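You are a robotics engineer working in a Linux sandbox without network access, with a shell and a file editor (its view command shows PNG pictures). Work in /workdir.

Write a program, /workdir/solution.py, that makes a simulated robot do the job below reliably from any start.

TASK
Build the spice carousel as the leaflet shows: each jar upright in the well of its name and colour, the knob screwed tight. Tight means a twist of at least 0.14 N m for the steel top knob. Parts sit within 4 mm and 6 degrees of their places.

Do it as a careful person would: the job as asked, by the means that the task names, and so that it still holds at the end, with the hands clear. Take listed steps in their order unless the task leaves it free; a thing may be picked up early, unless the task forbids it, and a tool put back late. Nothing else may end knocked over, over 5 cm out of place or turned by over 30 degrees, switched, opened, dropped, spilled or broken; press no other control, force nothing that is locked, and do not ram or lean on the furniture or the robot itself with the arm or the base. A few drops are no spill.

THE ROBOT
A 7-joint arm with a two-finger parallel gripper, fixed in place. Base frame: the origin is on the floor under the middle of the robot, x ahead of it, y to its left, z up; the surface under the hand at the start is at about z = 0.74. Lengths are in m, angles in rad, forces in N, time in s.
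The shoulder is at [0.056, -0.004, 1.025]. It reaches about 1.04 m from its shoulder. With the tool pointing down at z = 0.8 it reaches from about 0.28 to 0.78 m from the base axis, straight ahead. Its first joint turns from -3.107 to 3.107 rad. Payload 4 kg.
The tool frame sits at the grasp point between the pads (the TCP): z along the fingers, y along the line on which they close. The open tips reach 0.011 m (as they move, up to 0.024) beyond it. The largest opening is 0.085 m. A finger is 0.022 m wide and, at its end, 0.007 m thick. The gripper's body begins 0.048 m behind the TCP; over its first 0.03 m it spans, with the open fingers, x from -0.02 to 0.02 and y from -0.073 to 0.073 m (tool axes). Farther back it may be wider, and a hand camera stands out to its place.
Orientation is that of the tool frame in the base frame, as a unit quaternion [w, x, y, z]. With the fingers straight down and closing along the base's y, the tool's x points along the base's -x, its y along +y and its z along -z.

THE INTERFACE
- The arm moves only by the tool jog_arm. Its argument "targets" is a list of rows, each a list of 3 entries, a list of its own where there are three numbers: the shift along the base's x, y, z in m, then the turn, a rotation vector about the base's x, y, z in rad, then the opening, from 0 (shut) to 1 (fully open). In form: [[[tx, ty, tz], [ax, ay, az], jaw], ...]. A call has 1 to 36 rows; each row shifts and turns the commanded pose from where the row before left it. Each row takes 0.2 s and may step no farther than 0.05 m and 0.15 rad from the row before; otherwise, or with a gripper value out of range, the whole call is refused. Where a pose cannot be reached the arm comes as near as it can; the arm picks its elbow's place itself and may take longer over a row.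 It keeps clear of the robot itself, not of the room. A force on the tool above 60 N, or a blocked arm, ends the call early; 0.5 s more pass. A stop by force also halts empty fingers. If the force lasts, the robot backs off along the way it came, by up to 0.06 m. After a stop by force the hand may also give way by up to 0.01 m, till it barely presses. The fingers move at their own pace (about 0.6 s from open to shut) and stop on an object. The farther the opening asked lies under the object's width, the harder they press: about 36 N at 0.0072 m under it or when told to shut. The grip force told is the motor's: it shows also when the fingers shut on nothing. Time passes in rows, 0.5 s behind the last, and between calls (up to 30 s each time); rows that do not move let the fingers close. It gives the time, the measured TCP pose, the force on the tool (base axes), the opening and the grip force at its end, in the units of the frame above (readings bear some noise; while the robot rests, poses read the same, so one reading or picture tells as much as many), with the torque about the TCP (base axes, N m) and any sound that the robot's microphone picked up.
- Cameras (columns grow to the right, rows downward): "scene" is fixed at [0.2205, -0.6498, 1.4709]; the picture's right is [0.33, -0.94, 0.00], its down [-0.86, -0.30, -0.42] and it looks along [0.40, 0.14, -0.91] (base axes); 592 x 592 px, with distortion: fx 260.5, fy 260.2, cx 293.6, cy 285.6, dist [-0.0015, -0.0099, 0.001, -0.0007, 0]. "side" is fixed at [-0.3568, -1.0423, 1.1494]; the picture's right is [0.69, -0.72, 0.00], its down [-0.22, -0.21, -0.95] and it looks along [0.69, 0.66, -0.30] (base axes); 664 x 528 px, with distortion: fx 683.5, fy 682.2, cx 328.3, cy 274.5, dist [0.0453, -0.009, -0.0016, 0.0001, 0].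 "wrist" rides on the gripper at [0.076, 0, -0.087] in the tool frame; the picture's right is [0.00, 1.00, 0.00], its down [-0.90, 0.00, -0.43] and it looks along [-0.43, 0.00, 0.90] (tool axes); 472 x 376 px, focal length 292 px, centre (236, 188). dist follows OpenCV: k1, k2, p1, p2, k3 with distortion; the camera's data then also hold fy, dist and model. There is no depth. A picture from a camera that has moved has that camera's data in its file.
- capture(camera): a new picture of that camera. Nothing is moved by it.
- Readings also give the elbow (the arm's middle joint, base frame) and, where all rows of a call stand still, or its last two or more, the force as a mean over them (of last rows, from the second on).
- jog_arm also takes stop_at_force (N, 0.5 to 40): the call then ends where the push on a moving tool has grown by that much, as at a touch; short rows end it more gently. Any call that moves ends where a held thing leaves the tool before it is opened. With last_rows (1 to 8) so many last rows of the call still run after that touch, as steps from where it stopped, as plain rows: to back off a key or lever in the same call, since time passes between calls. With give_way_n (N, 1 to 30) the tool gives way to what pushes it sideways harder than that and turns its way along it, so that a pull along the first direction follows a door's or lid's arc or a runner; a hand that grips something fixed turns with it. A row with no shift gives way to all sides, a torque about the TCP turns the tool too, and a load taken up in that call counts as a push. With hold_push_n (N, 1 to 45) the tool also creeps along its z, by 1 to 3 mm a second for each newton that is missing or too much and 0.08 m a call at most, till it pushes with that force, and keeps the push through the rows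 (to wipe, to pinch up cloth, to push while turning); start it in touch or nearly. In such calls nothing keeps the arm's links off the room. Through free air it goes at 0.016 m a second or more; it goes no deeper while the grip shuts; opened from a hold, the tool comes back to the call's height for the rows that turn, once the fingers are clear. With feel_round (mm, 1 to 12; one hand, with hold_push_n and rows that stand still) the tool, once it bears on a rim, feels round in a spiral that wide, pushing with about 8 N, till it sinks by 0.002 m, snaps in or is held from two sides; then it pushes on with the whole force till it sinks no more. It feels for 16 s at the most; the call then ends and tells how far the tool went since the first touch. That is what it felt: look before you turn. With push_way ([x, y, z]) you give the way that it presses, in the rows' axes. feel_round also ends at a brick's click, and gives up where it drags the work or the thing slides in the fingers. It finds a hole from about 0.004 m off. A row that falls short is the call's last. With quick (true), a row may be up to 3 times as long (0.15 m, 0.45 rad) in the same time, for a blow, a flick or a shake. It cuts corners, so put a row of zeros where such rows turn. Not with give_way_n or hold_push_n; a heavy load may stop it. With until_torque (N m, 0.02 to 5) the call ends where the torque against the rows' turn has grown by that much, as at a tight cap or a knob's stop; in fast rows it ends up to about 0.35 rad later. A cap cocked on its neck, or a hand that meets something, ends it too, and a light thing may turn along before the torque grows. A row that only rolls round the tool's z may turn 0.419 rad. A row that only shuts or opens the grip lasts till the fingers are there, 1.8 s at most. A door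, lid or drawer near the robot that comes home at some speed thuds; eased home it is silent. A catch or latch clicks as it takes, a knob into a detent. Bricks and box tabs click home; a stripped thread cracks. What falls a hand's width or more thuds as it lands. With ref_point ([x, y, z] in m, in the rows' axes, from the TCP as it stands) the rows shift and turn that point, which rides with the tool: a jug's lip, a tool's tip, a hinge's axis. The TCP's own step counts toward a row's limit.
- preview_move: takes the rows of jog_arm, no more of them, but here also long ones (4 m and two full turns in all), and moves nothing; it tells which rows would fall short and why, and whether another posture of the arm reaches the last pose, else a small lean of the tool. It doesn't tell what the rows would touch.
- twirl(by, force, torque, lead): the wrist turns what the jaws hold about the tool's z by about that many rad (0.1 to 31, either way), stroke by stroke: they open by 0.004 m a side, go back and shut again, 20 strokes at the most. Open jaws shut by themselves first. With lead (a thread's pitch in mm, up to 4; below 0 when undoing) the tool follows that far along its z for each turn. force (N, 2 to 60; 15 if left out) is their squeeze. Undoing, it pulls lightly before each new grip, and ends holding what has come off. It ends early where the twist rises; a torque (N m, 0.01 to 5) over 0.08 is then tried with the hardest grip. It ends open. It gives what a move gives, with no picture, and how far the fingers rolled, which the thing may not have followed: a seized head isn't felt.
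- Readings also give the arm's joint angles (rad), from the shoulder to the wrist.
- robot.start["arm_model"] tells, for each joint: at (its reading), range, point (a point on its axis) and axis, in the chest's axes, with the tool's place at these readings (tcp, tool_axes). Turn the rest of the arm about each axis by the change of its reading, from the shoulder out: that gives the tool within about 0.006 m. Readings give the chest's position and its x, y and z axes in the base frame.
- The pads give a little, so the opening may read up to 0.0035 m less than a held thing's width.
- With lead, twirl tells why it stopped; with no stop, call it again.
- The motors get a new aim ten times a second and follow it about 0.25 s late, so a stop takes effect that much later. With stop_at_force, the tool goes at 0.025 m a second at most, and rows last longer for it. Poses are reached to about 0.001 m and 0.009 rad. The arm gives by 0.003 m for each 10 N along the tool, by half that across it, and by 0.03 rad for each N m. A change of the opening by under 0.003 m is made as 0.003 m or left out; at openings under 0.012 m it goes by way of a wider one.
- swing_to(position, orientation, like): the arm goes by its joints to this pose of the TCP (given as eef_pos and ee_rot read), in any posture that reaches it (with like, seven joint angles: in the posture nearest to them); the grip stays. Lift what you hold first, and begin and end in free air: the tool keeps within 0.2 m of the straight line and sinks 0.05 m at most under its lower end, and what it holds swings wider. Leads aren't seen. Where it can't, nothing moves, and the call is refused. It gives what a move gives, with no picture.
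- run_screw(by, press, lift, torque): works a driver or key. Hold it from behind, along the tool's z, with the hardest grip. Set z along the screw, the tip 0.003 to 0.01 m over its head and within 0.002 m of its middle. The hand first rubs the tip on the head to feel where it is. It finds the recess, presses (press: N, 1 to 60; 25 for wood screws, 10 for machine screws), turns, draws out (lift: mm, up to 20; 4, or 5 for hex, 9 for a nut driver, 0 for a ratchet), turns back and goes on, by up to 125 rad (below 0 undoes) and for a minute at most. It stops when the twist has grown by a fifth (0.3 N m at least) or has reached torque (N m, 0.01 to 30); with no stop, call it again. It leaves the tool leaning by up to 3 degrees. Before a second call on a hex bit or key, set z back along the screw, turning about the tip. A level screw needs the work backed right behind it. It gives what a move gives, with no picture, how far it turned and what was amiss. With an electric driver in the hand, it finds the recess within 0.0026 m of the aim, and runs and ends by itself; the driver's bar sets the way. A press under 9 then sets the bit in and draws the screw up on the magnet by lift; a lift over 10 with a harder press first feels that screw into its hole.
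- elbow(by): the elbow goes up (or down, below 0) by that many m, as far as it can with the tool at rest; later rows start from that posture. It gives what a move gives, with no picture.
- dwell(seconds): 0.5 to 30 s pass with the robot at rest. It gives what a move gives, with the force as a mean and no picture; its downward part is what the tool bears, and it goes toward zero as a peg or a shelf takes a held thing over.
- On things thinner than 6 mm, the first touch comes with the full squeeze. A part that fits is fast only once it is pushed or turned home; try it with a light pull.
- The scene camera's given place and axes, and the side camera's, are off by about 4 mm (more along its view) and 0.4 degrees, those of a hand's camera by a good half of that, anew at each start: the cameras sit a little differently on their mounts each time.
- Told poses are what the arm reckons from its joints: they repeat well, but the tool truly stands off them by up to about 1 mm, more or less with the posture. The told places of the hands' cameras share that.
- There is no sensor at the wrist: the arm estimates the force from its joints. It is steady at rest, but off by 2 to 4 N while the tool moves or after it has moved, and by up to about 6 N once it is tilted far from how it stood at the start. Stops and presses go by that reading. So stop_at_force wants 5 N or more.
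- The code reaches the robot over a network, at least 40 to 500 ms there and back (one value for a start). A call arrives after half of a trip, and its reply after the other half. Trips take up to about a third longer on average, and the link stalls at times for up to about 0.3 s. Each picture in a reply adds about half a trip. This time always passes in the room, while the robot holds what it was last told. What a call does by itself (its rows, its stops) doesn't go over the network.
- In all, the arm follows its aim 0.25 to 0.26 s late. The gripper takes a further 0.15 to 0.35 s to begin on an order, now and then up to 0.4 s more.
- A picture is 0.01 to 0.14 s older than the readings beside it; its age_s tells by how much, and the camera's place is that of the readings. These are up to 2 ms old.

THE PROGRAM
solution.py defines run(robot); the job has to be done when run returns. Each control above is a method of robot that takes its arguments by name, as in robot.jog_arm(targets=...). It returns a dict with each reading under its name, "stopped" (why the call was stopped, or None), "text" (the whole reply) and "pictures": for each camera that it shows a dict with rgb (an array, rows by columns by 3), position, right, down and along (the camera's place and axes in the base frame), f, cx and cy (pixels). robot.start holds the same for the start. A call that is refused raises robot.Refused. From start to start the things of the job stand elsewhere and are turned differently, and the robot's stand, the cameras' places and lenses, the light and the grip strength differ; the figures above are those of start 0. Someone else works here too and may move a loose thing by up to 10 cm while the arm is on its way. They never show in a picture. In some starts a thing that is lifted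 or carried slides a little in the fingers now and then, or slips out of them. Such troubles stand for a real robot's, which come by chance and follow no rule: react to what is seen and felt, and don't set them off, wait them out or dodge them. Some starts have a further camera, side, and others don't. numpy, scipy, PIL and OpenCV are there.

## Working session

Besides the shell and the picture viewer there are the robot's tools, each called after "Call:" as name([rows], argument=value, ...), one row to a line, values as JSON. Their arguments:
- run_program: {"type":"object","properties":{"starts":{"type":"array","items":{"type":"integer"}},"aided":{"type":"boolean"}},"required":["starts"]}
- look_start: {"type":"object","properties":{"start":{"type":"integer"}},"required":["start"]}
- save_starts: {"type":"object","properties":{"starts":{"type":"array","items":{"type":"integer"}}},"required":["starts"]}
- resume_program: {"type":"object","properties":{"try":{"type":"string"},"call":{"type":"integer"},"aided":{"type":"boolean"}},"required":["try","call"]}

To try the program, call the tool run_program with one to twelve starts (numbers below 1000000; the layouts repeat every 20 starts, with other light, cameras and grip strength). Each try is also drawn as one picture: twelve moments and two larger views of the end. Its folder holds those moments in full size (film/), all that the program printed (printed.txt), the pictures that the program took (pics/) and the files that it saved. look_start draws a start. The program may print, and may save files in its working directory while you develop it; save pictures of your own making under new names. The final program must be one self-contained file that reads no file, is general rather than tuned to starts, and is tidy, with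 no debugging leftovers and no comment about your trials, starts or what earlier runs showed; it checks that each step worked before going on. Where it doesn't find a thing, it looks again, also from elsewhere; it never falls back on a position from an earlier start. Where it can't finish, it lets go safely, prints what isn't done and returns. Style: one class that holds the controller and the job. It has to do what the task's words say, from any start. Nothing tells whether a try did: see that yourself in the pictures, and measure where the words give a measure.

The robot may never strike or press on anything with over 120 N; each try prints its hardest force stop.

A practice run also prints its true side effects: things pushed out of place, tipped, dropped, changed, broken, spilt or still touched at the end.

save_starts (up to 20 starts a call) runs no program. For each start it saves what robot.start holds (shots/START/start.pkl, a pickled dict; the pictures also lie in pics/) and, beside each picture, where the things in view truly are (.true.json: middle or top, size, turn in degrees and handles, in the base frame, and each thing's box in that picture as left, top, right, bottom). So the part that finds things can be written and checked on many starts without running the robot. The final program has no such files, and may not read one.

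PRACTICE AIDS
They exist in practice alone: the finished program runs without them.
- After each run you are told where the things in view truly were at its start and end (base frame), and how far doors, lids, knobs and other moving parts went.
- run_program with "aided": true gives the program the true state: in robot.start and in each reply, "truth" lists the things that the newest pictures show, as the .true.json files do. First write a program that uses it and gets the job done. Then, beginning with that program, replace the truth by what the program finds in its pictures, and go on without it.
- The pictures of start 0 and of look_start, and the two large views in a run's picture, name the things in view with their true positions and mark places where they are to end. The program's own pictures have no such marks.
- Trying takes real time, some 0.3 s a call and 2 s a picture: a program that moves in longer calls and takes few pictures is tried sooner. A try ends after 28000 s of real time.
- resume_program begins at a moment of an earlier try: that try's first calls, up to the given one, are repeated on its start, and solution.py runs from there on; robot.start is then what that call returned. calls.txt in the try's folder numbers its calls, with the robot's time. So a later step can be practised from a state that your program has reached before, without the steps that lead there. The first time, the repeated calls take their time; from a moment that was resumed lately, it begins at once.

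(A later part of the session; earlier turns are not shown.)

View /workdir/v/a.png

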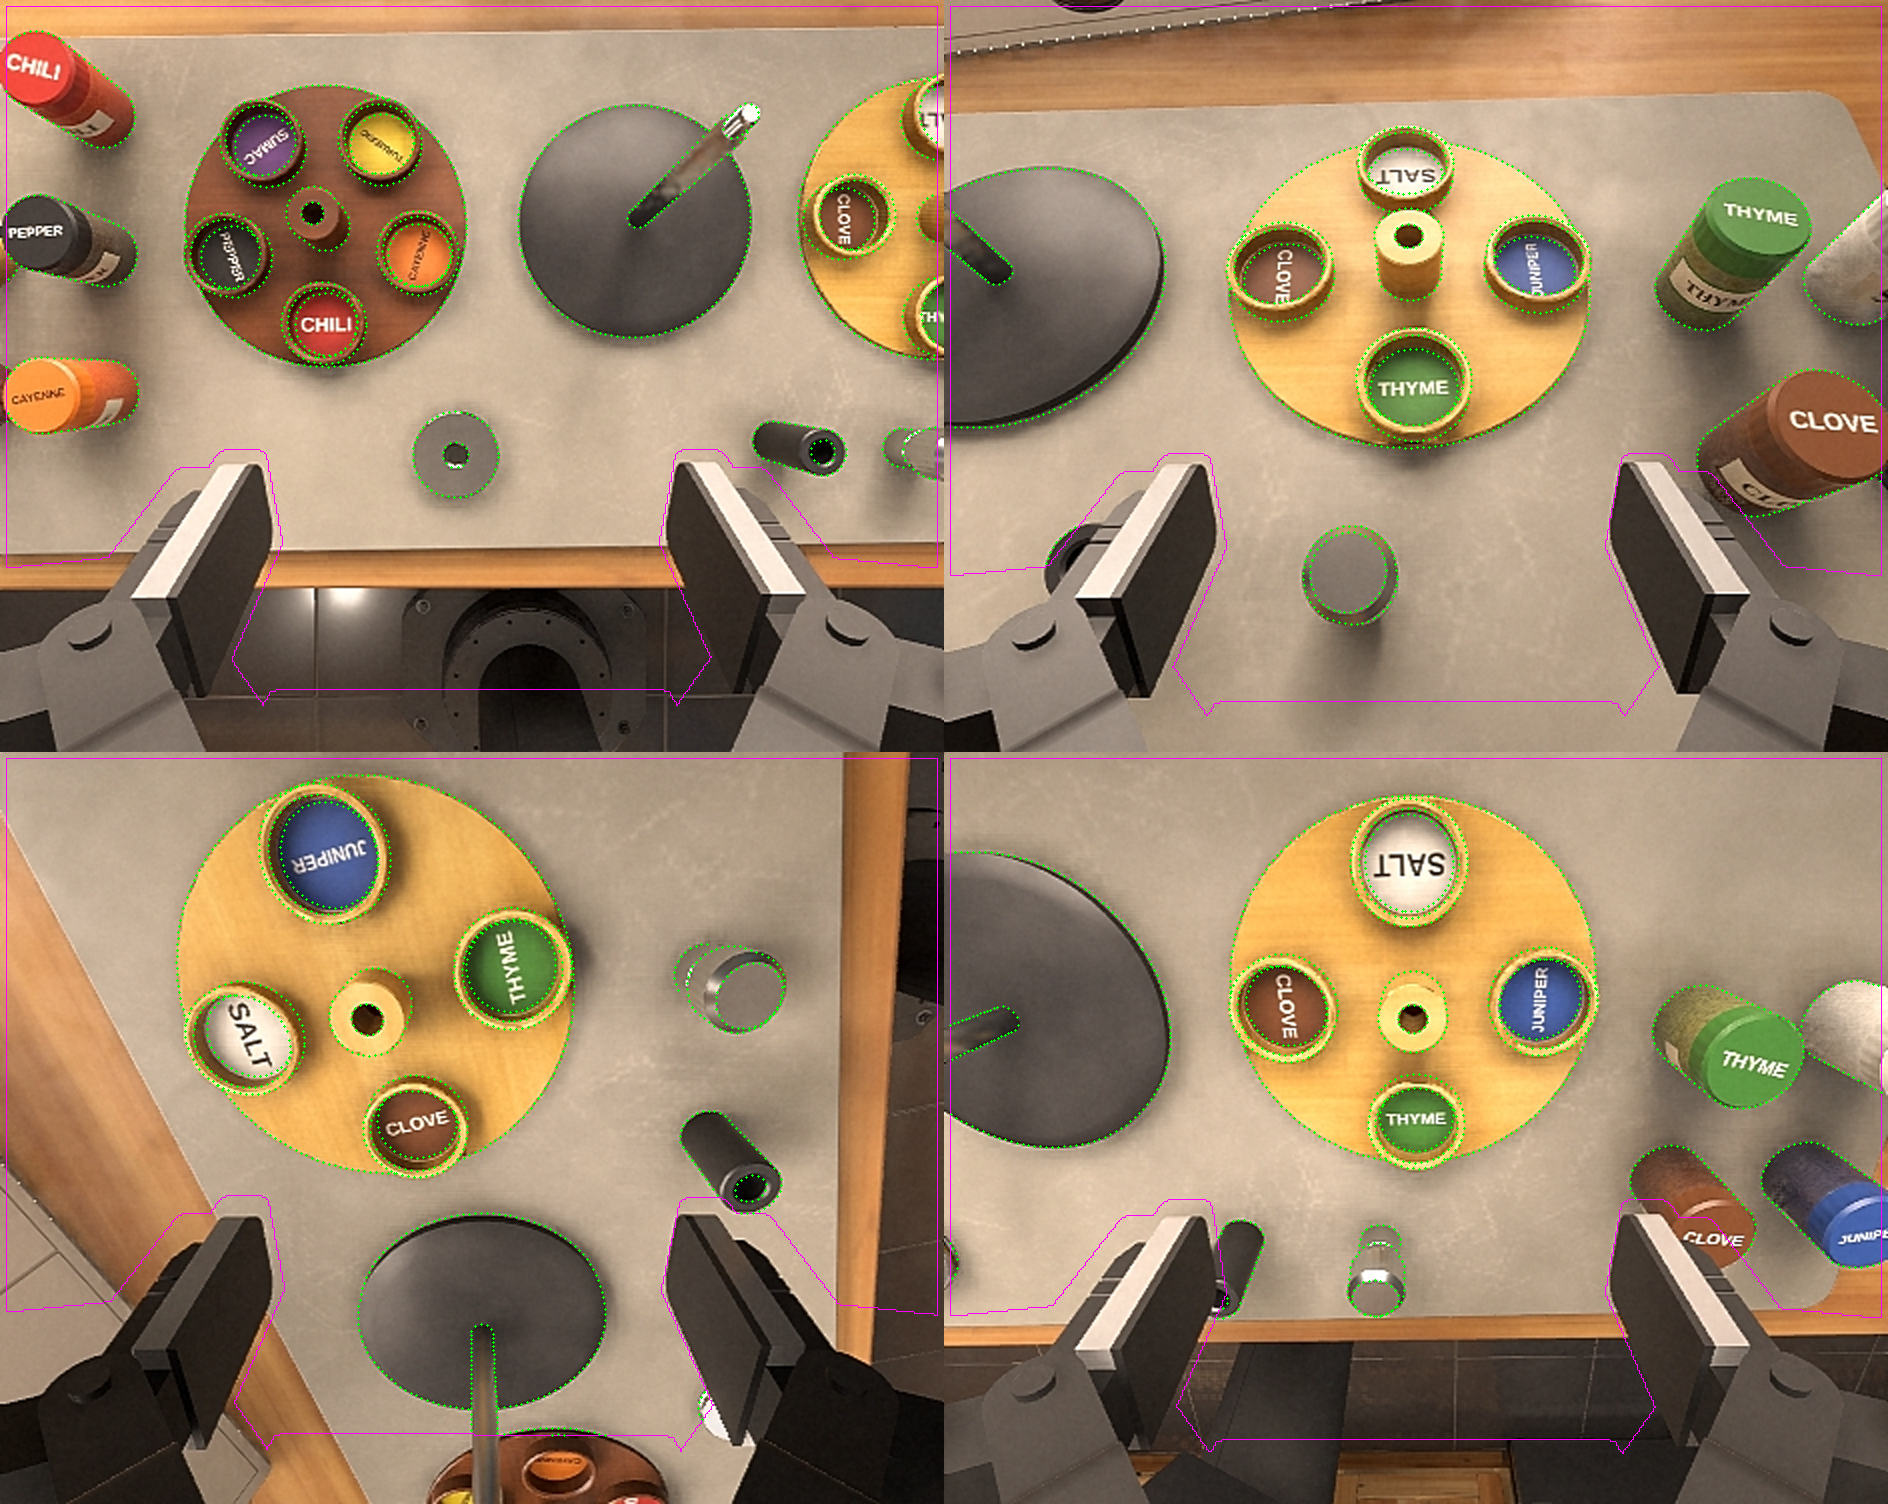

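```bash
cd /workdir; ls; ls dev runs; cat dev/vision.py
```

```text
dev
layouts.txt
pics
runs
shots
solution.py
start0
v
dev:
base.py
cal1.pkl
cal13.pkl
cal16.pkl
cal2.pkl
cal3.pkl
cal7.pkl
data.py
e1.py
e2.py
e3.py
fit0.py
geo.py
m0.npy
p1.py
p2.py
sheet.py
tv.py
vision.py

runs:
002_start0
003_start0
004_start0
005_start1
005_start13
005_start16
005_start2
005_start3
005_start7
006_start0
"""Builds the spice carousel: bearing, walnut tier, five jars, spacer, bamboo tier, four jars, knob.

Every part is a solid of revolution of known size. Its pose is found by fitting the edges of
that model to camera pictures, on the board, in the fingers and at its place on the carousel.
"""
import math
from types import SimpleNamespace as Record

import cv2
import numpy as np
from scipy.optimize import linear_sum_assignment
from scipy.sparse import coo_matrix
from scipy.sparse.csgraph import dijkstra
from scipy.spatial.transform import Rotation

MM = 0.001
EAST, NORTH, UP = np.eye(3)


# ---------------------------------------------------------------- geometry

def unit(v):
    return v / np.linalg.norm(v)


def turn(vector):
    return Rotation.from_rotvec(np.array(vector, float)).as_matrix()


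def turn_between(start, goal):
    """The rotation vector, in base axes, that takes one orientation to another."""
    return Rotation.from_matrix(goal @ start.T).as_rotvec()


def heading(angle):
    return np.array([math.cos(angle), math.sin(angle), 0.0])


def bearing_of(vector):
    return math.atan2(vector[1], vector[0])


def wrap(angle):
    return (angle + math.pi) % (2 * math.pi) - math.pi


def flat_distance(a, b):
    return math.hypot(a[0] - b[0], a[1] - b[1])


def pointing(axis):
    """The least rotation that takes the vertical to the given axis."""
    side = np.cross(UP, axis)
    size = np.linalg.norm(side)
    return turn((side / size if size > 1e-9 else EAST) * math.atan2(size, axis[2]))


def lean_of(part):
    return math.acos(min(1.0, max(-1.0, part.rot[2, 2])))


def square(half, step):
    """Level offsets that cover a square."""
    ticks = np.arange(-int(half / step), int(half / step) + 1) * step
    return np.array([[x, y, 0.0] for x in ticks for y in ticks])


# ---------------------------------------------------------------- the parts (sizes in mm)

def ring(x, y, radius, z):
    angle = np.linspace(0, 2 * math.pi, 96 if radius > 40 else 48, endpoint=False)
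    return MM * np.c_[x + radius * np.cos(angle), y + radius * np.sin(angle), np.full(len(angle), z)]


def make_shape(solids, creases=(), wells=()):
    """solids: (x, y, bore radius, convex profile of (radius, height)); creases: (x, y, radius, height)."""
    drums = MM * np.array([[x, y, max(r for r, _ in profile), bore, profile[0][1], profile[-1][1]]
                           for x, y, bore, profile in solids])
    return Record(solids=[np.vstack([ring(x, y, r, z) for r, z in profile]) for x, y, _, profile in solids],
                  creases=[ring(*crease) for crease in creases], drums=drums,
                  radius=drums[:, 2].max(), height=drums[:, 5].max(),
                  wells=[MM * np.array([x, y, 4.0]) for x, y in wells])


def make_tier(count):
    wells = [60 * heading(2 * math.pi * k / count)[:2] for k in range(count)]
    solids = [(0, 0, 6.3, [(86, 0), (86, 3.5)]), (0, 0, 6.3, [(15, 3.5), (15, 32)])]
    solids += [(x, y, 20.7, [(24.2, 3.5), (24.2, 14)]) for x, y in wells]
    creases = [(0, 0, 6.2, 32)]
    for x, y in wells:
        creases += [(x, y, 20.7, 14), (x, y, 19, 4.1)]
    return make_shape(solids, creases, wells)


def make_board(length, width):
    corners = MM * np.array([[1, 1, 0], [-1, 1, 0], [-1, -1, 0], [1, -1, 0]]) * [length / 2, width / 2, 0]
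    return Record(solids=[], creases=[corners], drums=np.zeros((0, 6)), wells=[], half=corners[0, :2],
                  radius=np.linalg.norm(corners[0]), height=0.0)


BOARD = make_board(880, 320)
BASE = make_shape([(0, 0, 0, [(70, 0), (70, 7), (30, 14)]), (0, 0, 0, [(6, 14), (6, 139), (4, 141)]),
                   (0, 0, 0, [(4, 141), (4, 152), (3, 153)])])
BEARING = make_shape([(0, 0, 6.3, [(24.8, 0), (25.7, 1), (25.7, 8), (24.8, 9)])], [(0, 0, 7.6, 9)])
SPACER = make_shape([(0, 0, 6.3, [(12.3, 0), (12.3, 52)])], [(0, 0, 6.3, 52), (0, 0, 6.3, 0)])
KNOB = make_shape([(0, 0, 0, [(11.7, 17), (14.7, 26), (14.7, 43.5), (11.8, 48)]),
                   (0, 0, 0, [(11.7, 0), (11.7, 17)])], [(0, 0, 11.8, 48)])
JAR = make_shape([(0, 0, 0, [(18.5, 0), (19.7, 1.5), (19.9, 56), (18.3, 58)])])
WALNUT, BAMBOO = make_tier(5), make_tier(4)
BARE_TIER = make_shape([(0, 0, 6.3, [(86, 0), (86, 3.5)]), (0, 0, 6.3, [(15, 3.5), (15, 32)])])


def make_part(name, shape, pos, rot=None):
    return Record(name=name, shape=shape, pos=np.array(pos, float), rot=np.eye(3) if rot is None else rot)


def middle(part):
    return part.pos + part.rot[:, 2] * part.shape.height / 2


# ---------------------------------------------------------------- the hand

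def tip_reach(gap):
    """How far the finger tips stand beyond the TCP at this opening."""
    return math.sqrt(0.05715 ** 2 - (gap / 2 - 0.0054) ** 2) - 0.0325


def hand_blocks(gap):
    """The hand as prisms in the tool frame: (x from, x to, four y-z corners), the fingers first."""
    h, t = gap / 2 / MM, tip_reach(gap) / MM
    blocks = []
    for s in (1, -1):
        for x, corners in ((11, [(h, t), (h + 7, t), (h + 7, t - 38), (h, t - 38)]),
                           (11, [(h + 7, t - 6), (h + 13, t - 6), (h + 13, t - 38), (h + 7, t - 38)]),
                           (15, [(h, t - 36), (h + 15, t - 36), (h + 33, t - 44), (h, t - 50)]),
                           (20, [(h, t - 39), (h + 33, t - 44), (73, -80), (6, -65)])):
            blocks.append((-x, x, [(s * y, z) for y, z in corners]))
    for x0, x1, y, z0, z1 in ((-20, 20, 20, -48, -95), (-38, 38, 38, -95, -200), (-53, -30, 15, -82, -121),
                              (66, 99, 13, -82, -116), (35, 70, 6, -103, -126), (35, 79, 47, -137, -166)):
        blocks.append((x0, x1, [(-y, z0), (y, z0), (y, z1), (-y, z1)]))
    return [MM * np.array([[[x, y, z] for y, z in corners] for x in (x0, x1)]) for x0, x1, corners in blocks]


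# ---------------------------------------------------------------- pictures

def make_view(picture, hand=None):
    """A picture ready for edge fitting; hand is the tool's (place, axes, opening) for the wrist camera."""
    rgb = np.asarray(picture["rgb"], np.float32)[:, :, :3]
    image = cv2.GaussianBlur(rgb, (0, 0), 0.7)
    gx, gy = cv2.Sobel(image, -1, 1, 0) / 8, cv2.Sobel(image, -1, 0, 1) / 8
    power = (gx * gx + gy * gy).sum(2)
    faint = max(2.0, 1.5 * math.sqrt(np.percentile(power, 30)))
    field = np.dstack([(gx * gx - gy * gy).sum(2), 2 * (gx * gy).sum(2)]) / (power + 2 * faint ** 2)[:, :, None]
    view = Record(rgb=rgb, image=image, field=cv2.GaussianBlur(field, (0, 0), 0.6), faint=faint, hand=hand,
                  told_pos=np.array(picture["position"], float),
                  told_axes=np.array([picture[k] for k in ("right", "down", "along")], float),
                  focal=np.array([picture["f"], picture.get("fy", picture["f"])], float),
                  centre=np.array([picture["cx"], picture["cy"]], float) - 0.5,
                  dist=np.array(picture.get("dist", np.zeros(5)), float),
                  clear=np.zeros(rgb.shape[:2], np.uint8))
    view.clear[3:-3, 3:-3] = 1
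    return view


def aim(view, mount):
    """Sets the camera's pose: the told one, shifted and turned in the camera's axes by the mount's error."""
    view.pos = view.told_pos + mount[:3] @ view.told_axes
    view.axes = turn(mount[3:]).T @ view.told_axes


def project(view, points):
    local = (points - view.pos) @ view.axes.T
    flat = np.clip(local[..., :2] / np.maximum(local[..., 2:], 0.01), -1.8, 1.8)
    if view.dist.any():
        k1, k2, p1, p2, k3 = view.dist
        x, y = flat[..., 0], flat[..., 1]
        r2 = x * x + y * y
        radial = 1 + r2 * (k1 + r2 * (k2 + r2 * k3))
        flat = np.stack([x * radial + 2 * p1 * x * y + p2 * (r2 + 2 * x * x),
                         y * radial + 2 * p2 * x * y + p1 * (r2 + 2 * y * y)], -1)
    return flat * view.focal + view.centre


def pixels(view, uv):
    rows, columns = view.clear.shape
    return (np.clip(uv[..., 1] + 0.5, 0, rows - 1).astype(np.intp),
            np.clip(uv[..., 0] + 0.5, 0, columns - 1).astype(np.intp))


def blot(view, points, mask, margin=2):
    """Takes the outline of a convex body, and a margin of pixels round it, out of a mask."""
    hull = cv2.convexHull(np.round(project(view, points)).astype(np.int32))
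    cv2.fillConvexPoly(mask, hull, 0)
    cv2.polylines(mask, [hull], True, 0, 2 * margin + 1)


def hide_fingers(view):
    place, axes, gap = view.hand
    for block in hand_blocks(gap)[:9]:
        blot(view, block.reshape(-1, 3) @ axes.T + place, view.clear)


def hidden_by(part, points, eye, own=None):
    """Which points the part hides from the eye; own tells the solid on whose outline each point lies."""
    start, end = (points - part.pos) @ part.rot, (eye - part.pos) @ part.rot
    ray = (end - start)[:, None]
    drums = part.shape.drums
    slack = -0.4 * MM if own is not None else 0.6 * MM
    rise = np.where(np.abs(ray[..., 2]) < 1e-9, 1e-9, ray[..., 2])
    low, high = (drums[:, 4] - slack - start[:, 2:]) / rise, (drums[:, 5] + slack - start[:, 2:]) / rise
    enter, leave = np.maximum(np.minimum(low, high), 0), np.minimum(np.maximum(low, high), 1)
    off, run = start[:, None, :2] - drums[:, :2], ray[..., :2]
    nearest = np.clip(-(off * run).sum(2) / ((run * run).sum(2) + 1e-12), enter, leave)
    near, first, last = (np.linalg.norm(off + t[..., None] * run, axis=2) for t in (nearest, enter, leave))
    hit = (leave > enter) & (near < drums[:, 2] + slack) & (np.maximum(first, last) > drums[:, 3] - slack)
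    if own is not None:
        hit &= own[:, None] != np.arange(len(drums))
    return hit.any(1)


def edges_of(part, view, others=(), spacing=3.0):
    """Points on the edges that the part shows to the camera, and each edge's normal in the picture."""
    points, normals, own = [], [], []
    count = len(part.shape.solids)
    for index, loop in enumerate(part.shape.solids + part.shape.creases):
        loop = loop @ part.rot.T + part.pos
        uv = project(view, loop)
        order = cv2.convexHull(uv.astype(np.float32), returnPoints=False)[:, 0]
        order = np.append(order, order[0])
        steps = np.diff(uv[order], axis=0)
        lengths = np.hypot(steps[:, 0], steps[:, 1]) + 1e-9
        ends = np.cumsum(lengths)
        marks = np.arange(spacing / 2, ends[-1], spacing)
        k = np.searchsorted(ends, marks)
        back = ((ends[k] - marks) / lengths[k])[:, None]
        points.append(loop[order[k]] * back + loop[order[k + 1]] * (1 - back))
        normals.append(steps[k, ::-1] * [1, -1] / lengths[k, None])
        own.append(np.full(len(k), index if index < count else -1))
    points, normals, own = np.vstack(points), np.vstack(normals), np.concatenate(own)
    shown = ~hidden_by(part, points, view.pos, own)
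    for other in others:
        if other is not part and len(other.shape.drums):
            shown &= ~hidden_by(other, points, view.pos)
    return points[shown], normals[shown]


def open_edges(part, view, others):
    points, normals = edges_of(part, view, others)
    keep = view.clear[pixels(view, project(view, points))] > 0
    return points[keep], normals[keep]


def edge_offsets(view, uv, normals, reach):
    """How far along each normal the nearest strong edge lies, in pixels, and that edge's weight."""
    ticks = np.arange(-reach - 1, reach + 1.01, 0.5)
    grid = (uv[:, None] + ticks[:, None] * normals[:, None]).astype(np.float32)
    profile = cv2.remap(view.image, grid[..., 0], grid[..., 1], cv2.INTER_CUBIC, borderMode=cv2.BORDER_REPLICATE)
    slope, ticks = np.linalg.norm(profile[:, 2:] - profile[:, :-2], axis=2), ticks[1:-1]
    before, at, after = slope[:, :-2], slope[:, 1:-1], slope[:, 2:]
    merit = np.sqrt(at) * np.exp(-0.5 * (ticks[1:-1] / reach) ** 2) * ((at >= before) & (at > after))
    rows, best = np.arange(len(uv)), merit.argmax(1)
    before, at, after = before[rows, best], at[rows, best], after[rows, best]
    offset = ticks[1:-1][best] + 0.25 * (before - after) / np.minimum(before - 2 * at + after, -1e-6)
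    offset = np.clip(offset, -reach - 0.5, reach + 0.5)
    along = view.field[pixels(view, uv + offset[:, None] * normals)]
    agree = (along * doubled(normals)).sum(1) > 0.7 * np.linalg.norm(along, axis=1)
    return offset, (merit[rows, best] > 0) * agree * at ** 2 / (at ** 2 + (2 * view.faint) ** 2)


def doubled(normals):
    return np.c_[normals[:, 0] ** 2 - normals[:, 1] ** 2, 2 * normals[:, 0] * normals[:, 1]]


def support(part, views, others=()):
    """The share of the part's open edges that the pictures bear out, and how many were open to view."""
    borne, count = 0.0, 0
    for view in views:
        points, normals = open_edges(part, view, others)
        if len(points):
            offset, weight = edge_offsets(view, project(view, points), normals, 1.5)
            borne += (np.minimum(1.0, 1.5 * weight) * np.exp(-0.5 * (offset / 0.9) ** 2)).sum()
            count += len(points)
    return borne / max(count, 1), count


def scan(part, views, offsets, others=(), masks=None, samples=60):
    """How well the part's edges match the pictures when it is shifted by each of the offsets."""
    total, count = np.zeros(len(offsets)), np.zeros(len(offsets))
    for index, view in enumerate(views):
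        size = part.shape.radius * view.focal[0] / np.linalg.norm(middle(part) - view.pos)
        uv = project(view, middle(part) + offsets)
        if (np.abs(uv - view.centre) > view.centre + size).any(1).all():
            continue
        points, normals = edges_of(part, view, others, max(1.5, 9 * size / samples))
        at = pixels(view, project(view, points + offsets[:, None]))
        usable = (view.clear if masks is None else masks[index])[at]
        share = len(points) + 1e-9
        total += (np.einsum("mnk,nk->mn", view.field[at], doubled(normals)) * usable).sum(1) / share
        count += usable.sum(1) / share
    return total / np.maximum(count + 0.1, 0.8)


def freedom(parts, shift=(0, 0, 0), spin=(0, 0, 0), spread=0.01):
    """One way in which parts may move in a fit (a turn is about the first one's middle), and how far."""
    return Record(parts=parts, shift=np.array(shift, float), spin=np.array(spin, float), spread=spread)


def sliding(part, spread=0.01):
    ways = [freedom([part], EAST, spread=spread), freedom([part], NORTH, spread=spread)]
    if part.shape.wells or part.shape is BOARD:
        ways.append(freedom([part], spin=UP, spread=0.1))
    return ways


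def tipping(part, rise, lean):
    return [freedom([part], UP, spread=rise)] + [freedom([part], spin=part.rot[:, k], spread=lean) for k in (0, 1)]


def refine(views, ways, others=(), mount=None, reaches=(3, 2, 1.5, 1.5, 1.5)):
    """Moves the parts along the given ways, and corrects the camera's mount if given, till the edges fit."""
    parts = list({id(part): part for way in ways for part in way.parts}.values())
    spreads = np.array([way.spread for way in ways] + ([3 * MM] * 3 + [0.007] * 3) * (mount is not None))
    moved = np.zeros(len(spreads))
    for reach in reaches:
        rows, offsets, weights = [np.zeros((0, len(spreads)))], [np.zeros(0)], [np.zeros(0)]
        for view in views:
            for part in parts:
                points, normals = open_edges(part, view, others)
                if not len(points):
                    continue
                uv = project(view, points)
                pull = np.stack([((project(view, points + 1e-5 * e) - uv) * normals).sum(1) / 1e-5
                                 for e in np.eye(3)], 1)
                row = np.zeros((len(points), len(spreads)))
                for column, way in enumerate(ways):
                    if any(part is one for one in way.parts):
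                        speed = way.shift + np.cross(way.spin, points - middle(way.parts[0]))
                        row[:, column] = (pull * speed).sum(1)
                if mount is not None:
                    row[:, -6:] = -np.c_[pull @ view.axes.T, np.cross(points - view.pos, pull) @ view.axes.T]
                offset, weight = edge_offsets(view, uv, normals, reach)
                rows.append(row)
                offsets.append(offset)
                weights.append(weight)
        rows, offsets, weights = np.vstack(rows), np.concatenate(offsets), np.concatenate(weights)
        step = np.zeros(len(spreads))
        for scale in (reach, 0.6 * reach, 0.35 * reach, 0.35 * reach):
            robust = weights / (1 + ((offsets - rows @ step) / scale) ** 2) ** 2
            step = np.linalg.solve(rows.T @ (rows * robust[:, None]) + np.diag(spreads ** -2.0),
                                   rows.T @ (offsets * robust) - moved / spreads ** 2)
        moved += step
        for way, amount in zip(ways, step):
            pivot, spin = middle(way.parts[0]), turn(way.spin * amount)
            for part in way.parts:
                part.pos, part.rot = pivot + spin @ (part.pos - pivot) + way.shift * amount, spin @ part.rot
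        if mount is not None:
            mount += step[-6:]
            for view in views:
                aim(view, mount)
    return moved
```

```bash
cd /workdir; cat dev/tv.py; cat dev/data.py; cat dev/base.py; cat dev/e3.py; cat dev/p2.py; cat dev/sheet.py
```

```text
import sys,time; sys.path.insert(0,'dev')
from vision import *
import vision as V
from data import load; from geo import loadcam; from sheet import sheet
def q2R(q): return Rotation.from_quat([q[1],q[2],q[3],q[0]]).as_matrix()
def view_of(e,mount):
    v=make_view(loadcam(e['file']),(np.array(e['p']),q2R(e['q']),e['gap']) if e['cam']=='wrist' else None); aim(v,mount)
    if v.hand: hide_fingers(v)
    return v
SH={'carousel base':BASE,'steel bearing':BEARING,'walnut tier':WALNUT,'bamboo tier':BAMBOO,'black spacer':SPACER,'steel top knob':KNOB}
def parts_of(T):
    out=[]
    for n,t in T.items():
        if 'board' in n: continue
        s=SH.get(n,JAR); out.append(make_part(n,s,[*t['centre'][:2],t['foot_top_z'][0]],turn(UP*np.radians(t['yaw']-90))))
    return out
def draw(v,parts,k=2):
    im=cv2.resize(v.rgb.astype(np.uint8)[:,:,::-1],None,fx=k,fy=k,interpolation=cv2.INTER_CUBIC)
    c,_=cv2.findContours(cv2.resize(v.clear,None,fx=k,fy=k),cv2.RETR_LIST,cv2.CHAIN_APPROX_SIMPLE); cv2.drawContours(im,c,-1,(255,0,255),1)
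    for p in parts:
        P,n=open_edges(p,v,parts)
        for u in project(v,P): cv2.circle(im,tuple(int(x) for x in np.round((u+0.5)*k-0.5)),0 if k<2 else 1,(0,255,0),-1)
    return im
def calibrated(s):
    L=load(f'runs/005_start{s}'); mount=np.zeros(6)
    E=[e for e in L if e['tag'] in('survey','calib')]; views=[view_of(e,mount) for e in E]; parts=parts_of(E[0]['truth'])
    ways=[w for p in parts for w in sliding(p)]+[freedom(parts,UP)]
    refine(views,ways,parts,mount,(6,5,4,3,2,1.5,1.5,1.5))
    return L,E,views,parts,mount
if __name__=='__main__':
  import pickle
  for s in [1,2,3,7,13,16]:
    t0=time.time(); L,E,views,parts,mount=calibrated(s); ref=parts_of(E[0]['truth'])
    d=np.array([p.pos-r.pos for p,r in zip(parts,ref)])*1000
    print(s,round(time.time()-t0,1),(mount*1000).round(1),'mean',d.mean(0).round(2),'sd',d.std(0).round(2),' '.join('%s%.2f'%(p.name[:4]+p.name.split()[-1][0],support(p,views,parts)[0]) for p in parts))
    pickle.dump((mount,[(p.name,p.pos,p.rot) for p in parts]),open(f'dev/cal{s}.pkl','wb'))
  sheet([draw(views[i],parts) for i in (1,4,5,7)],2)
import json,glob,os,numpy as np
from geo import loadcam
def load(run):
    log=json.load(open(run+'/log.json')); fs={c:sorted(glob.glob(run+f'/pics/*_{c}.png'))[1:] for c in('wrist','scene')}; k={'wrist':0,'scene':0}
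    for e in log:
        e['file']=fs[e['cam']][k[e['cam']]]; k[e['cam']]+=1
    return log
import numpy as np, cv2, math
from scipy.spatial.transform import Rotation as Rot
CAM_T=np.array([0.076,0,-0.087])
CAM_R=np.array([[0,1,0],[-0.9033,0,-0.4291],[-0.4291,0,0.9033]])
def q2R(q): return Rot.from_quat([q[1],q[2],q[3],q[0]]).as_matrix()
def R2q(R):
    q=Rot.from_matrix(R).as_quat(); return [float(q[3]),float(q[0]),float(q[1]),float(q[2])]
def down(psi):
    c,s=math.cos(psi),math.sin(psi)
    return np.array([[c,s,0],[s,-c,0],[0,0,-1.]])
class B:
    def __init__(s,robot):
        s.r=robot; s.last=robot.start; s.p=np.array(s.last['eef_pos']); s.R=q2R(s.last['ee_rot']); s.jaw=min(1.0,s.last['finger_gap']/0.085)
    def rows(s,p,R,jaw,step=0.045,ang=0.14):
        d=np.array(p)-s.p; a=Rot.from_matrix(R@s.R.T).as_rotvec()
        n=max(1,int(math.ceil(max(np.linalg.norm(d)/step,np.linalg.norm(a)/ang))))
        return [[(d/n).tolist(),(a/n).tolist(),jaw]]*n
    def move(s,p=None,R=None,jaw=None,step=0.045,ang=0.14,**kw):
        p=s.p if p is None else np.array(p,float); R=s.R if R is None else R; jaw=s.jaw if jaw is None else jaw
        rows=s.rows(p,R,jaw,step,ang)
        for i in range(0,len(rows),36):
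            s.last=s.r.jog_arm(targets=rows[i:i+36],**kw)
            if s.last['stopped']: break
        s.jaw=jaw
        if s.last['stopped']: print('STOP',s.last['stopped'])
        s.p=np.array(s.last['eef_pos']); s.R=q2R(s.last['ee_rot'])
        if np.linalg.norm(s.p-p)>0.003 and not s.last['stopped']: print('SHORT',p,s.p)
        return s.last
    def swing(s,p,R,like=None):
        kw={} if like is None else {'like':like}
        s.last=s.r.swing_to(position=list(map(float,p)),orientation=R2q(R),**kw); s.p=np.array(p,float); s.R=R
        return s.last
    def campose(s,c,along,right):
        along=np.array(along,float); along/=np.linalg.norm(along); right=np.array(right,float); right-=along*(right@along); right/=np.linalg.norm(right)
        Rc=np.array([right,np.cross(along,right),along]).T
        R=Rc@CAM_R
        return np.array(c)-R@CAM_T,R
    def show(s,tag=''):
        l=s.last; print(tag,l['time'],'p',l['eef_pos'],'cmd',s.p.round(4),'F',l['wrist_force'],'T',l['ft_torque'],'gap',l['finger_gap'],l['gripper_force'],'q',l['joint angles'])

def pose(psi,lean=0):
    """lean>0: the body leans toward the camera side"""
    return down(psi)@Rot.from_rotvec([0,-lean,0]).as_matrix()
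def yaw_to(b,p,psi,lean=0,jaw=None):
    cur=math.atan2(b.R[0,1],-b.R[1,1]); q=b.last['joint angles']
    cur+=2*math.pi*round((q[0]+q[6]-cur)/(2*math.pi))
    l0=math.asin(np.clip(b.R[2,0]*-1,-1,1))
    p=np.array(p,float); n=max(1,int(math.ceil(max(np.linalg.norm(p-b.p)/0.045,math.hypot(psi-cur,lean-l0)/0.13))))
    jaw=b.jaw if jaw is None else jaw; b.jaw=jaw
    rows=[];R=b.R
    for i in range(1,n+1):
        Rn=pose(cur+(psi-cur)*i/n,l0+(lean-l0)*i/n); rows.append([((p-b.p)/n).tolist(),Rot.from_matrix(Rn@R.T).as_rotvec().tolist(),jaw]); R=Rn
    for i in range(0,n,36):
        b.last=b.r.jog_arm(targets=rows[i:i+36])
        if b.last['stopped']: print('STOP',b.last['stopped']); break
    b.p=np.array(b.last['eef_pos']); b.R=q2R(b.last['ee_rot'])
    if np.linalg.norm(b.p-p)>0.003: print('SHORT',p,b.p)
def P(psi,tilt): return pose(psi,-tilt)
def nominal(p,R):
    W=np.array(p)-0.3095*R[:,2]-[0.06,0,1.025]; q1=math.atan2(W[1],W[0]); d=np.linalg.norm(W); a,b=0.4208,0.3143
    q4=math.acos(np.clip((d*d-a*a-b*b)/(2*a*b),-1,1)); q2=math.acos(W[2]/d)-math.atan2(b*math.sin(q4),a+b*math.cos(q4))
    M=Rot.from_euler('ZY',[q1,q2+q4]).as_matrix().T@R@np.diag([-1,-1,1.])
    e=Rot.from_matrix(M).as_euler('ZYZ')
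    if abs(e[0])>math.pi/2: e=np.array([e[0]+math.pi,-e[1],e[2]+math.pi])
    e=(e+math.pi)%(2*math.pi)-math.pi
    return [q1,q2,0,q4,-e[0],e[1],-e[2]]
def run(robot):
    b=B(robot); print(np.round(nominal(b.p,b.R),2),b.last['joint angles'])
    r=robot.preview_move(targets=[[[0.1,0,0],[0,0,0],1],[[0,0,-0.1],[0,0,1],1]]); print(r)
    r=robot.preview_move(targets=[[[0.1,0,0],[0,0,0],1],[[0.4,0,-0.1],[0,0,0],1],[[-0.4,0,0],[0,0,-1.5],1]]); print(r)
    for p,psi,tilt in [((0.45,-0.3,0.97),-0.8,0),((0.42,-0.28,0.93),-0.3,0.87),((0.15,-0.7,0.92),-1.4,0.2),((0.5,-0.3,0.95),1.8,0),((0.5,-0.3,0.95),-3.0,0),((0.4,-0.3,0.95),-3.0,-0.9)]:
        R=P(psi,tilt); q=nominal(p,R); t=b.last['time']; b.swing(p,R,q); l=b.last
        print(round(l['time']-t,1),np.round(np.array(l['eef_pos'])-p,4),Rot.from_matrix(q2R(l['ee_rot'])@R.T).as_rotvec().round(3),np.round(q,2),l['joint angles'],l['stopped'])
    b.p=np.array(l['eef_pos'])
    b.move([0.36,-0.33,0.95]); 
    def side(t,psi,tilt,dist,z):
        R=P(psi,tilt); c=np.array([t[0]+dist*math.cos(psi),t[1]+dist*math.sin(psi),z]); p=c-R@CAM_T
        b.move([b.p[0],b.p[1],0.97]); b.swing([p[0],p[1],0.97],R,nominal([p[0],p[1],0.97],R)); b.move(p); robot.capture(camera='wrist')
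    side((0.436,-0.461),math.radians(165-360+10),-0.75,0.2,0.87)
    side((0.221,-0.478),math.radians(-190),-0.75,0.15,0.86)
    side((0.415,-0.284),math.radians(-190),-0.7,0.15,0.81)
    side((0.595,-0.161),math.radians(-175),-0.75,0.16,0.85)
import json
_f=open('out.txt','w')
def print(*a): _f.write(' '.join(map(str,a))+'\n'); _f.flush()
def P(psi,tilt): return pose(psi,-tilt)
def run(robot):
    b=B(robot); T={}
    LOG=[]; cur=['']
    def truth(cam='scene',tag=''):
        r=robot.capture(camera=cam)
        for t in r['truth']:
            o=T.get(t['name'])
            if o and t['name']!=cur[0] and np.linalg.norm(np.array(o['centre'])-t['centre'])>0.004: print('CHANGED',b.last['time'],tag,t['name'],o['centre'],o['yaw'],t['centre'],t['yaw'],t['tilt'])
            T[t['name']]=t
        LOG.append(dict(cam=cam,tag=tag,cur=cur[0],p=b.last['eef_pos'],q=b.last['ee_rot'],gap=b.last['finger_gap'],truth=dict(T),time=b.last['time']))
        json.dump(LOG,open('log.json','w'))
        return r
    for t in robot.start['truth']: T[t['name']]=t
    def txt(tag):
        l=b.last; print(tag,l['time'],l['eef_pos'],'F',l['wrist_force'],'gap',l['finger_gap'],l['gripper_force'],l['stopped'] or '',{k:v for k,v in l.items() if k not in ('stopped','text','time','eef_pos','ee_rot','wrist_force','ft_torque','finger_gap','gripper_force','joint angles','elbow',"joints allow a turn about the tool's z of",'chest position','chest axes','pictures','truth')} or '')
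    def jaw(w):
        b.jaw=w/0.085; b.last=robot.jog_arm(targets=[[[0,0,0],[0,0,0],b.jaw]]*3)
    def transfer(name,w,tilt,psi0,psi1,gt,gh,dest,zfoot,zhover,zslow,release=True):
        cur[0]=name; c=np.array(T[name]['centre']); foot=np.array([c[0],c[1],0.752]); R=P(psi0,tilt)
        p=foot+[0,0,gh]-R@np.array(gt)
        b.move([b.p[0],b.p[1],max(b.p[2],0.95)]); yaw_to(b,[p[0],p[1],0.95],psi0,-tilt,(w+0.012)/0.085)
        b.move(p+[0,0,0.05]); truth('wrist','pre'); c2=np.array(T[name]['centre'])
        if np.linalg.norm(c2-c)>0.002:
            print('MOVED',name,c,c2,T[name]); p[:2]+=(c2-c)[:2]; b.move([p[0],p[1],b.p[2]])
        b.move(p,R,stop_at_force=8,step=0.005); txt('at '+name)
        jaw(w-0.012); txt('grip'); truth('wrist','grip'); off=R.T@(np.array([*c2[:2],0.752])-b.p)
        b.move(b.p+[0,0,0.02],step=0.01)
        R1=P(psi1,tilt); q=np.array([*dest,zhover])-R1@off
        b.move([b.p[0],b.p[1],q[2]],step=0.03); txt('lifted'); truth('wrist','lifted'); print('   truth',T[name]['centre'],T[name]['tilt'],'exp',(b.p+b.R@off).round(4))
        if b.last['finger_gap']<w-0.006: print('LOST',name); truth(); print(T[name]); return False
        yaw_to(b,q,psi1,-tilt); txt('carried'); truth('wrist','carried'); print('   truth',T[name]['centre'],T[name]['tilt'],'exp',(b.p+b.R@off).round(4))
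        if b.last['finger_gap']<w-0.006: print('LOST',name); truth(); print(T[name]); return False
        b.move(q,R1)
        for z0,step in zslow:
            b.move(np.array([*dest,z0])-R1@off,R1,stop_at_force=8,step=step); txt('  down to %.4f: %.4f'%(z0,(b.p+b.R@off)[2]))
            if b.last['stopped']: break
        if not release: return True
        jaw(w+0.012); txt('open')
        if tilt>0.6: b.move(b.p-0.04*np.array([math.cos(psi1),math.sin(psi1),-0.6]))
        b.move([b.p[0],b.p[1],0.96]); truth('wrist','after'); print('  ==>',name,T[name]['centre'],T[name]['foot_top_z'],T[name]['tilt'],T[name]['yaw'],'base',T['carousel base']['centre'])
        return True
    post=lambda: np.array(T['carousel base']['centre'][:2])
    t50=math.radians(50)
    U=np.array([0.707,0.707,0]); V=np.array([-0.707,0.707,0]); B0=np.array([*post(),0])
    for u in (0.3,0.1,-0.1,-0.3):
        R=P(-0.785,0.44); c=B0+u*U+0.09*V+[0,0,1.11]; yaw_to(b,c-R@CAM_T,-0.785,-0.44,1.0); truth('wrist','survey')
    t=np.array(T['bamboo tier']['centre'])
    for psi,tilt,h,off in [(-0.8,0.87,0.22,0.0),(-2.6,0,0.24,0.04),(0.6,0,0.24,-0.04),(-0.8,0,0.26,0.0),(-0.8,0.44,0.3,0.1),(-0.8,0.44,0.3,-0.1)]:
        R=P(psi,tilt); d=R@(CAM_R[2]-0.2*CAM_R[1]); c=t+d*h/d[2]+off*R[:,1]; p=c-R@CAM_T
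        b.move([b.p[0],b.p[1],max(b.p[2],0.94)]); yaw_to(b,[p[0],p[1],max(p[2],0.94)],psi,-tilt); b.move(p); truth('wrist','calib')
    b.move([b.p[0],b.p[1],0.96]); yaw_to(b,[0.42,-0.4,0.96],-0.8,-0.5)
    transfer('steel bearing',0.051,t50,-0.2,-0.85,(-0.011,0,0.0208),0.0012,post(),0.76,0.925,[(0.91,0.005),(0.88,0.001),(0.772,0.005),(0.758,0.001)])
    transfer('walnut tier',0.03,t50,-0.8,-0.8,(0,0,0.013),0.026,post(),0.769,0.925,[(0.91,0.005),(0.88,0.001),(0.78,0.005),(0.76,0.001)])
    def jars(tier,names):
        for k,n in enumerate(names):
            a=math.radians(T[tier]['yaw']-90)+k*2*math.pi/len(names); a=(a+0.8+math.pi)%(2*math.pi)-math.pi-0.8
            dest=post()+0.06*np.array([math.cos(a),math.sin(a)]); z=T[tier]['foot_top_z'][0]+0.005
            c=T[n+' jar']['centre']; rad=math.atan2(c[1],c[0]-0.06); far=math.hypot(c[1],c[0]-0.06)>0.68
            tilt=0.15 if far else 0
            a1=float(np.clip(a+0.5,-3.3,1.7))
            if not transfer(n+' jar',0.04,tilt,rad,a1,(0,0,0.003),0.058,dest,z,0.92 if tier[0]=='w' else 0.93,[(z+0.015,0.005),(z-0.006,0.001)]): return False
        return True
    if not jars('walnut tier',['chili','cayenne','turmeric','sumac','pepper']): return
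    transfer('black spacer',0.025,0,-0.8,-0.8,(0,0,0.008),0.052,post(),0.801,0.925,[(0.91,0.005),(0.88,0.001),(0.812,0.005),(0.798,0.001)])
    transfer('bamboo tier',0.03,0,-0.2,-0.2,(0,0,0.003),0.032,post(),0.853,0.925,[(0.91,0.005),(0.88,0.001),(0.865,0.005),(0.85,0.001)])
    if not jars('bamboo tier',['thyme','juniper','salt','clove']): return
    transfer('steel top knob',0.03,0,-0.8,-0.8,(0,0,0.004),0.048,post(),0.885,0.935,[(0.91,0.005),(0.88,0.001)],release=False)
    for i in range(3):
        b.last=robot.twirl(by=31,force=20,torque=0.2,lead=1.25); txt('twirl'); truth('wrist','twirl'); print(T['steel top knob'])
        if b.last['stopped']: break
    b.p=np.array(b.last['eef_pos']); b.R=q2R(b.last['ee_rot']); b.move(b.p+[0,0,0.05],jaw=0.5)
import cv2,numpy as np
def sheet(ims,cols,out='v/a.png',scale=1.0):
    ims=[cv2.resize(i,None,fx=scale,fy=scale,interpolation=cv2.INTER_CUBIC if scale>=1 else cv2.INTER_AREA) for i in ims]
    h=max(i.shape[0] for i in ims); w=max(i.shape[1] for i in ims)
    ims=[cv2.copyMakeBorder(i,0,h-i.shape[0],0,w-i.shape[1],0) for i in ims]
    while len(ims)%cols: ims.append(np.zeros_like(ims[0]))
    cv2.imwrite(out,np.vstack([np.hstack(ims[i:i+cols]) for i in range(0,len(ims),cols)]))
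```

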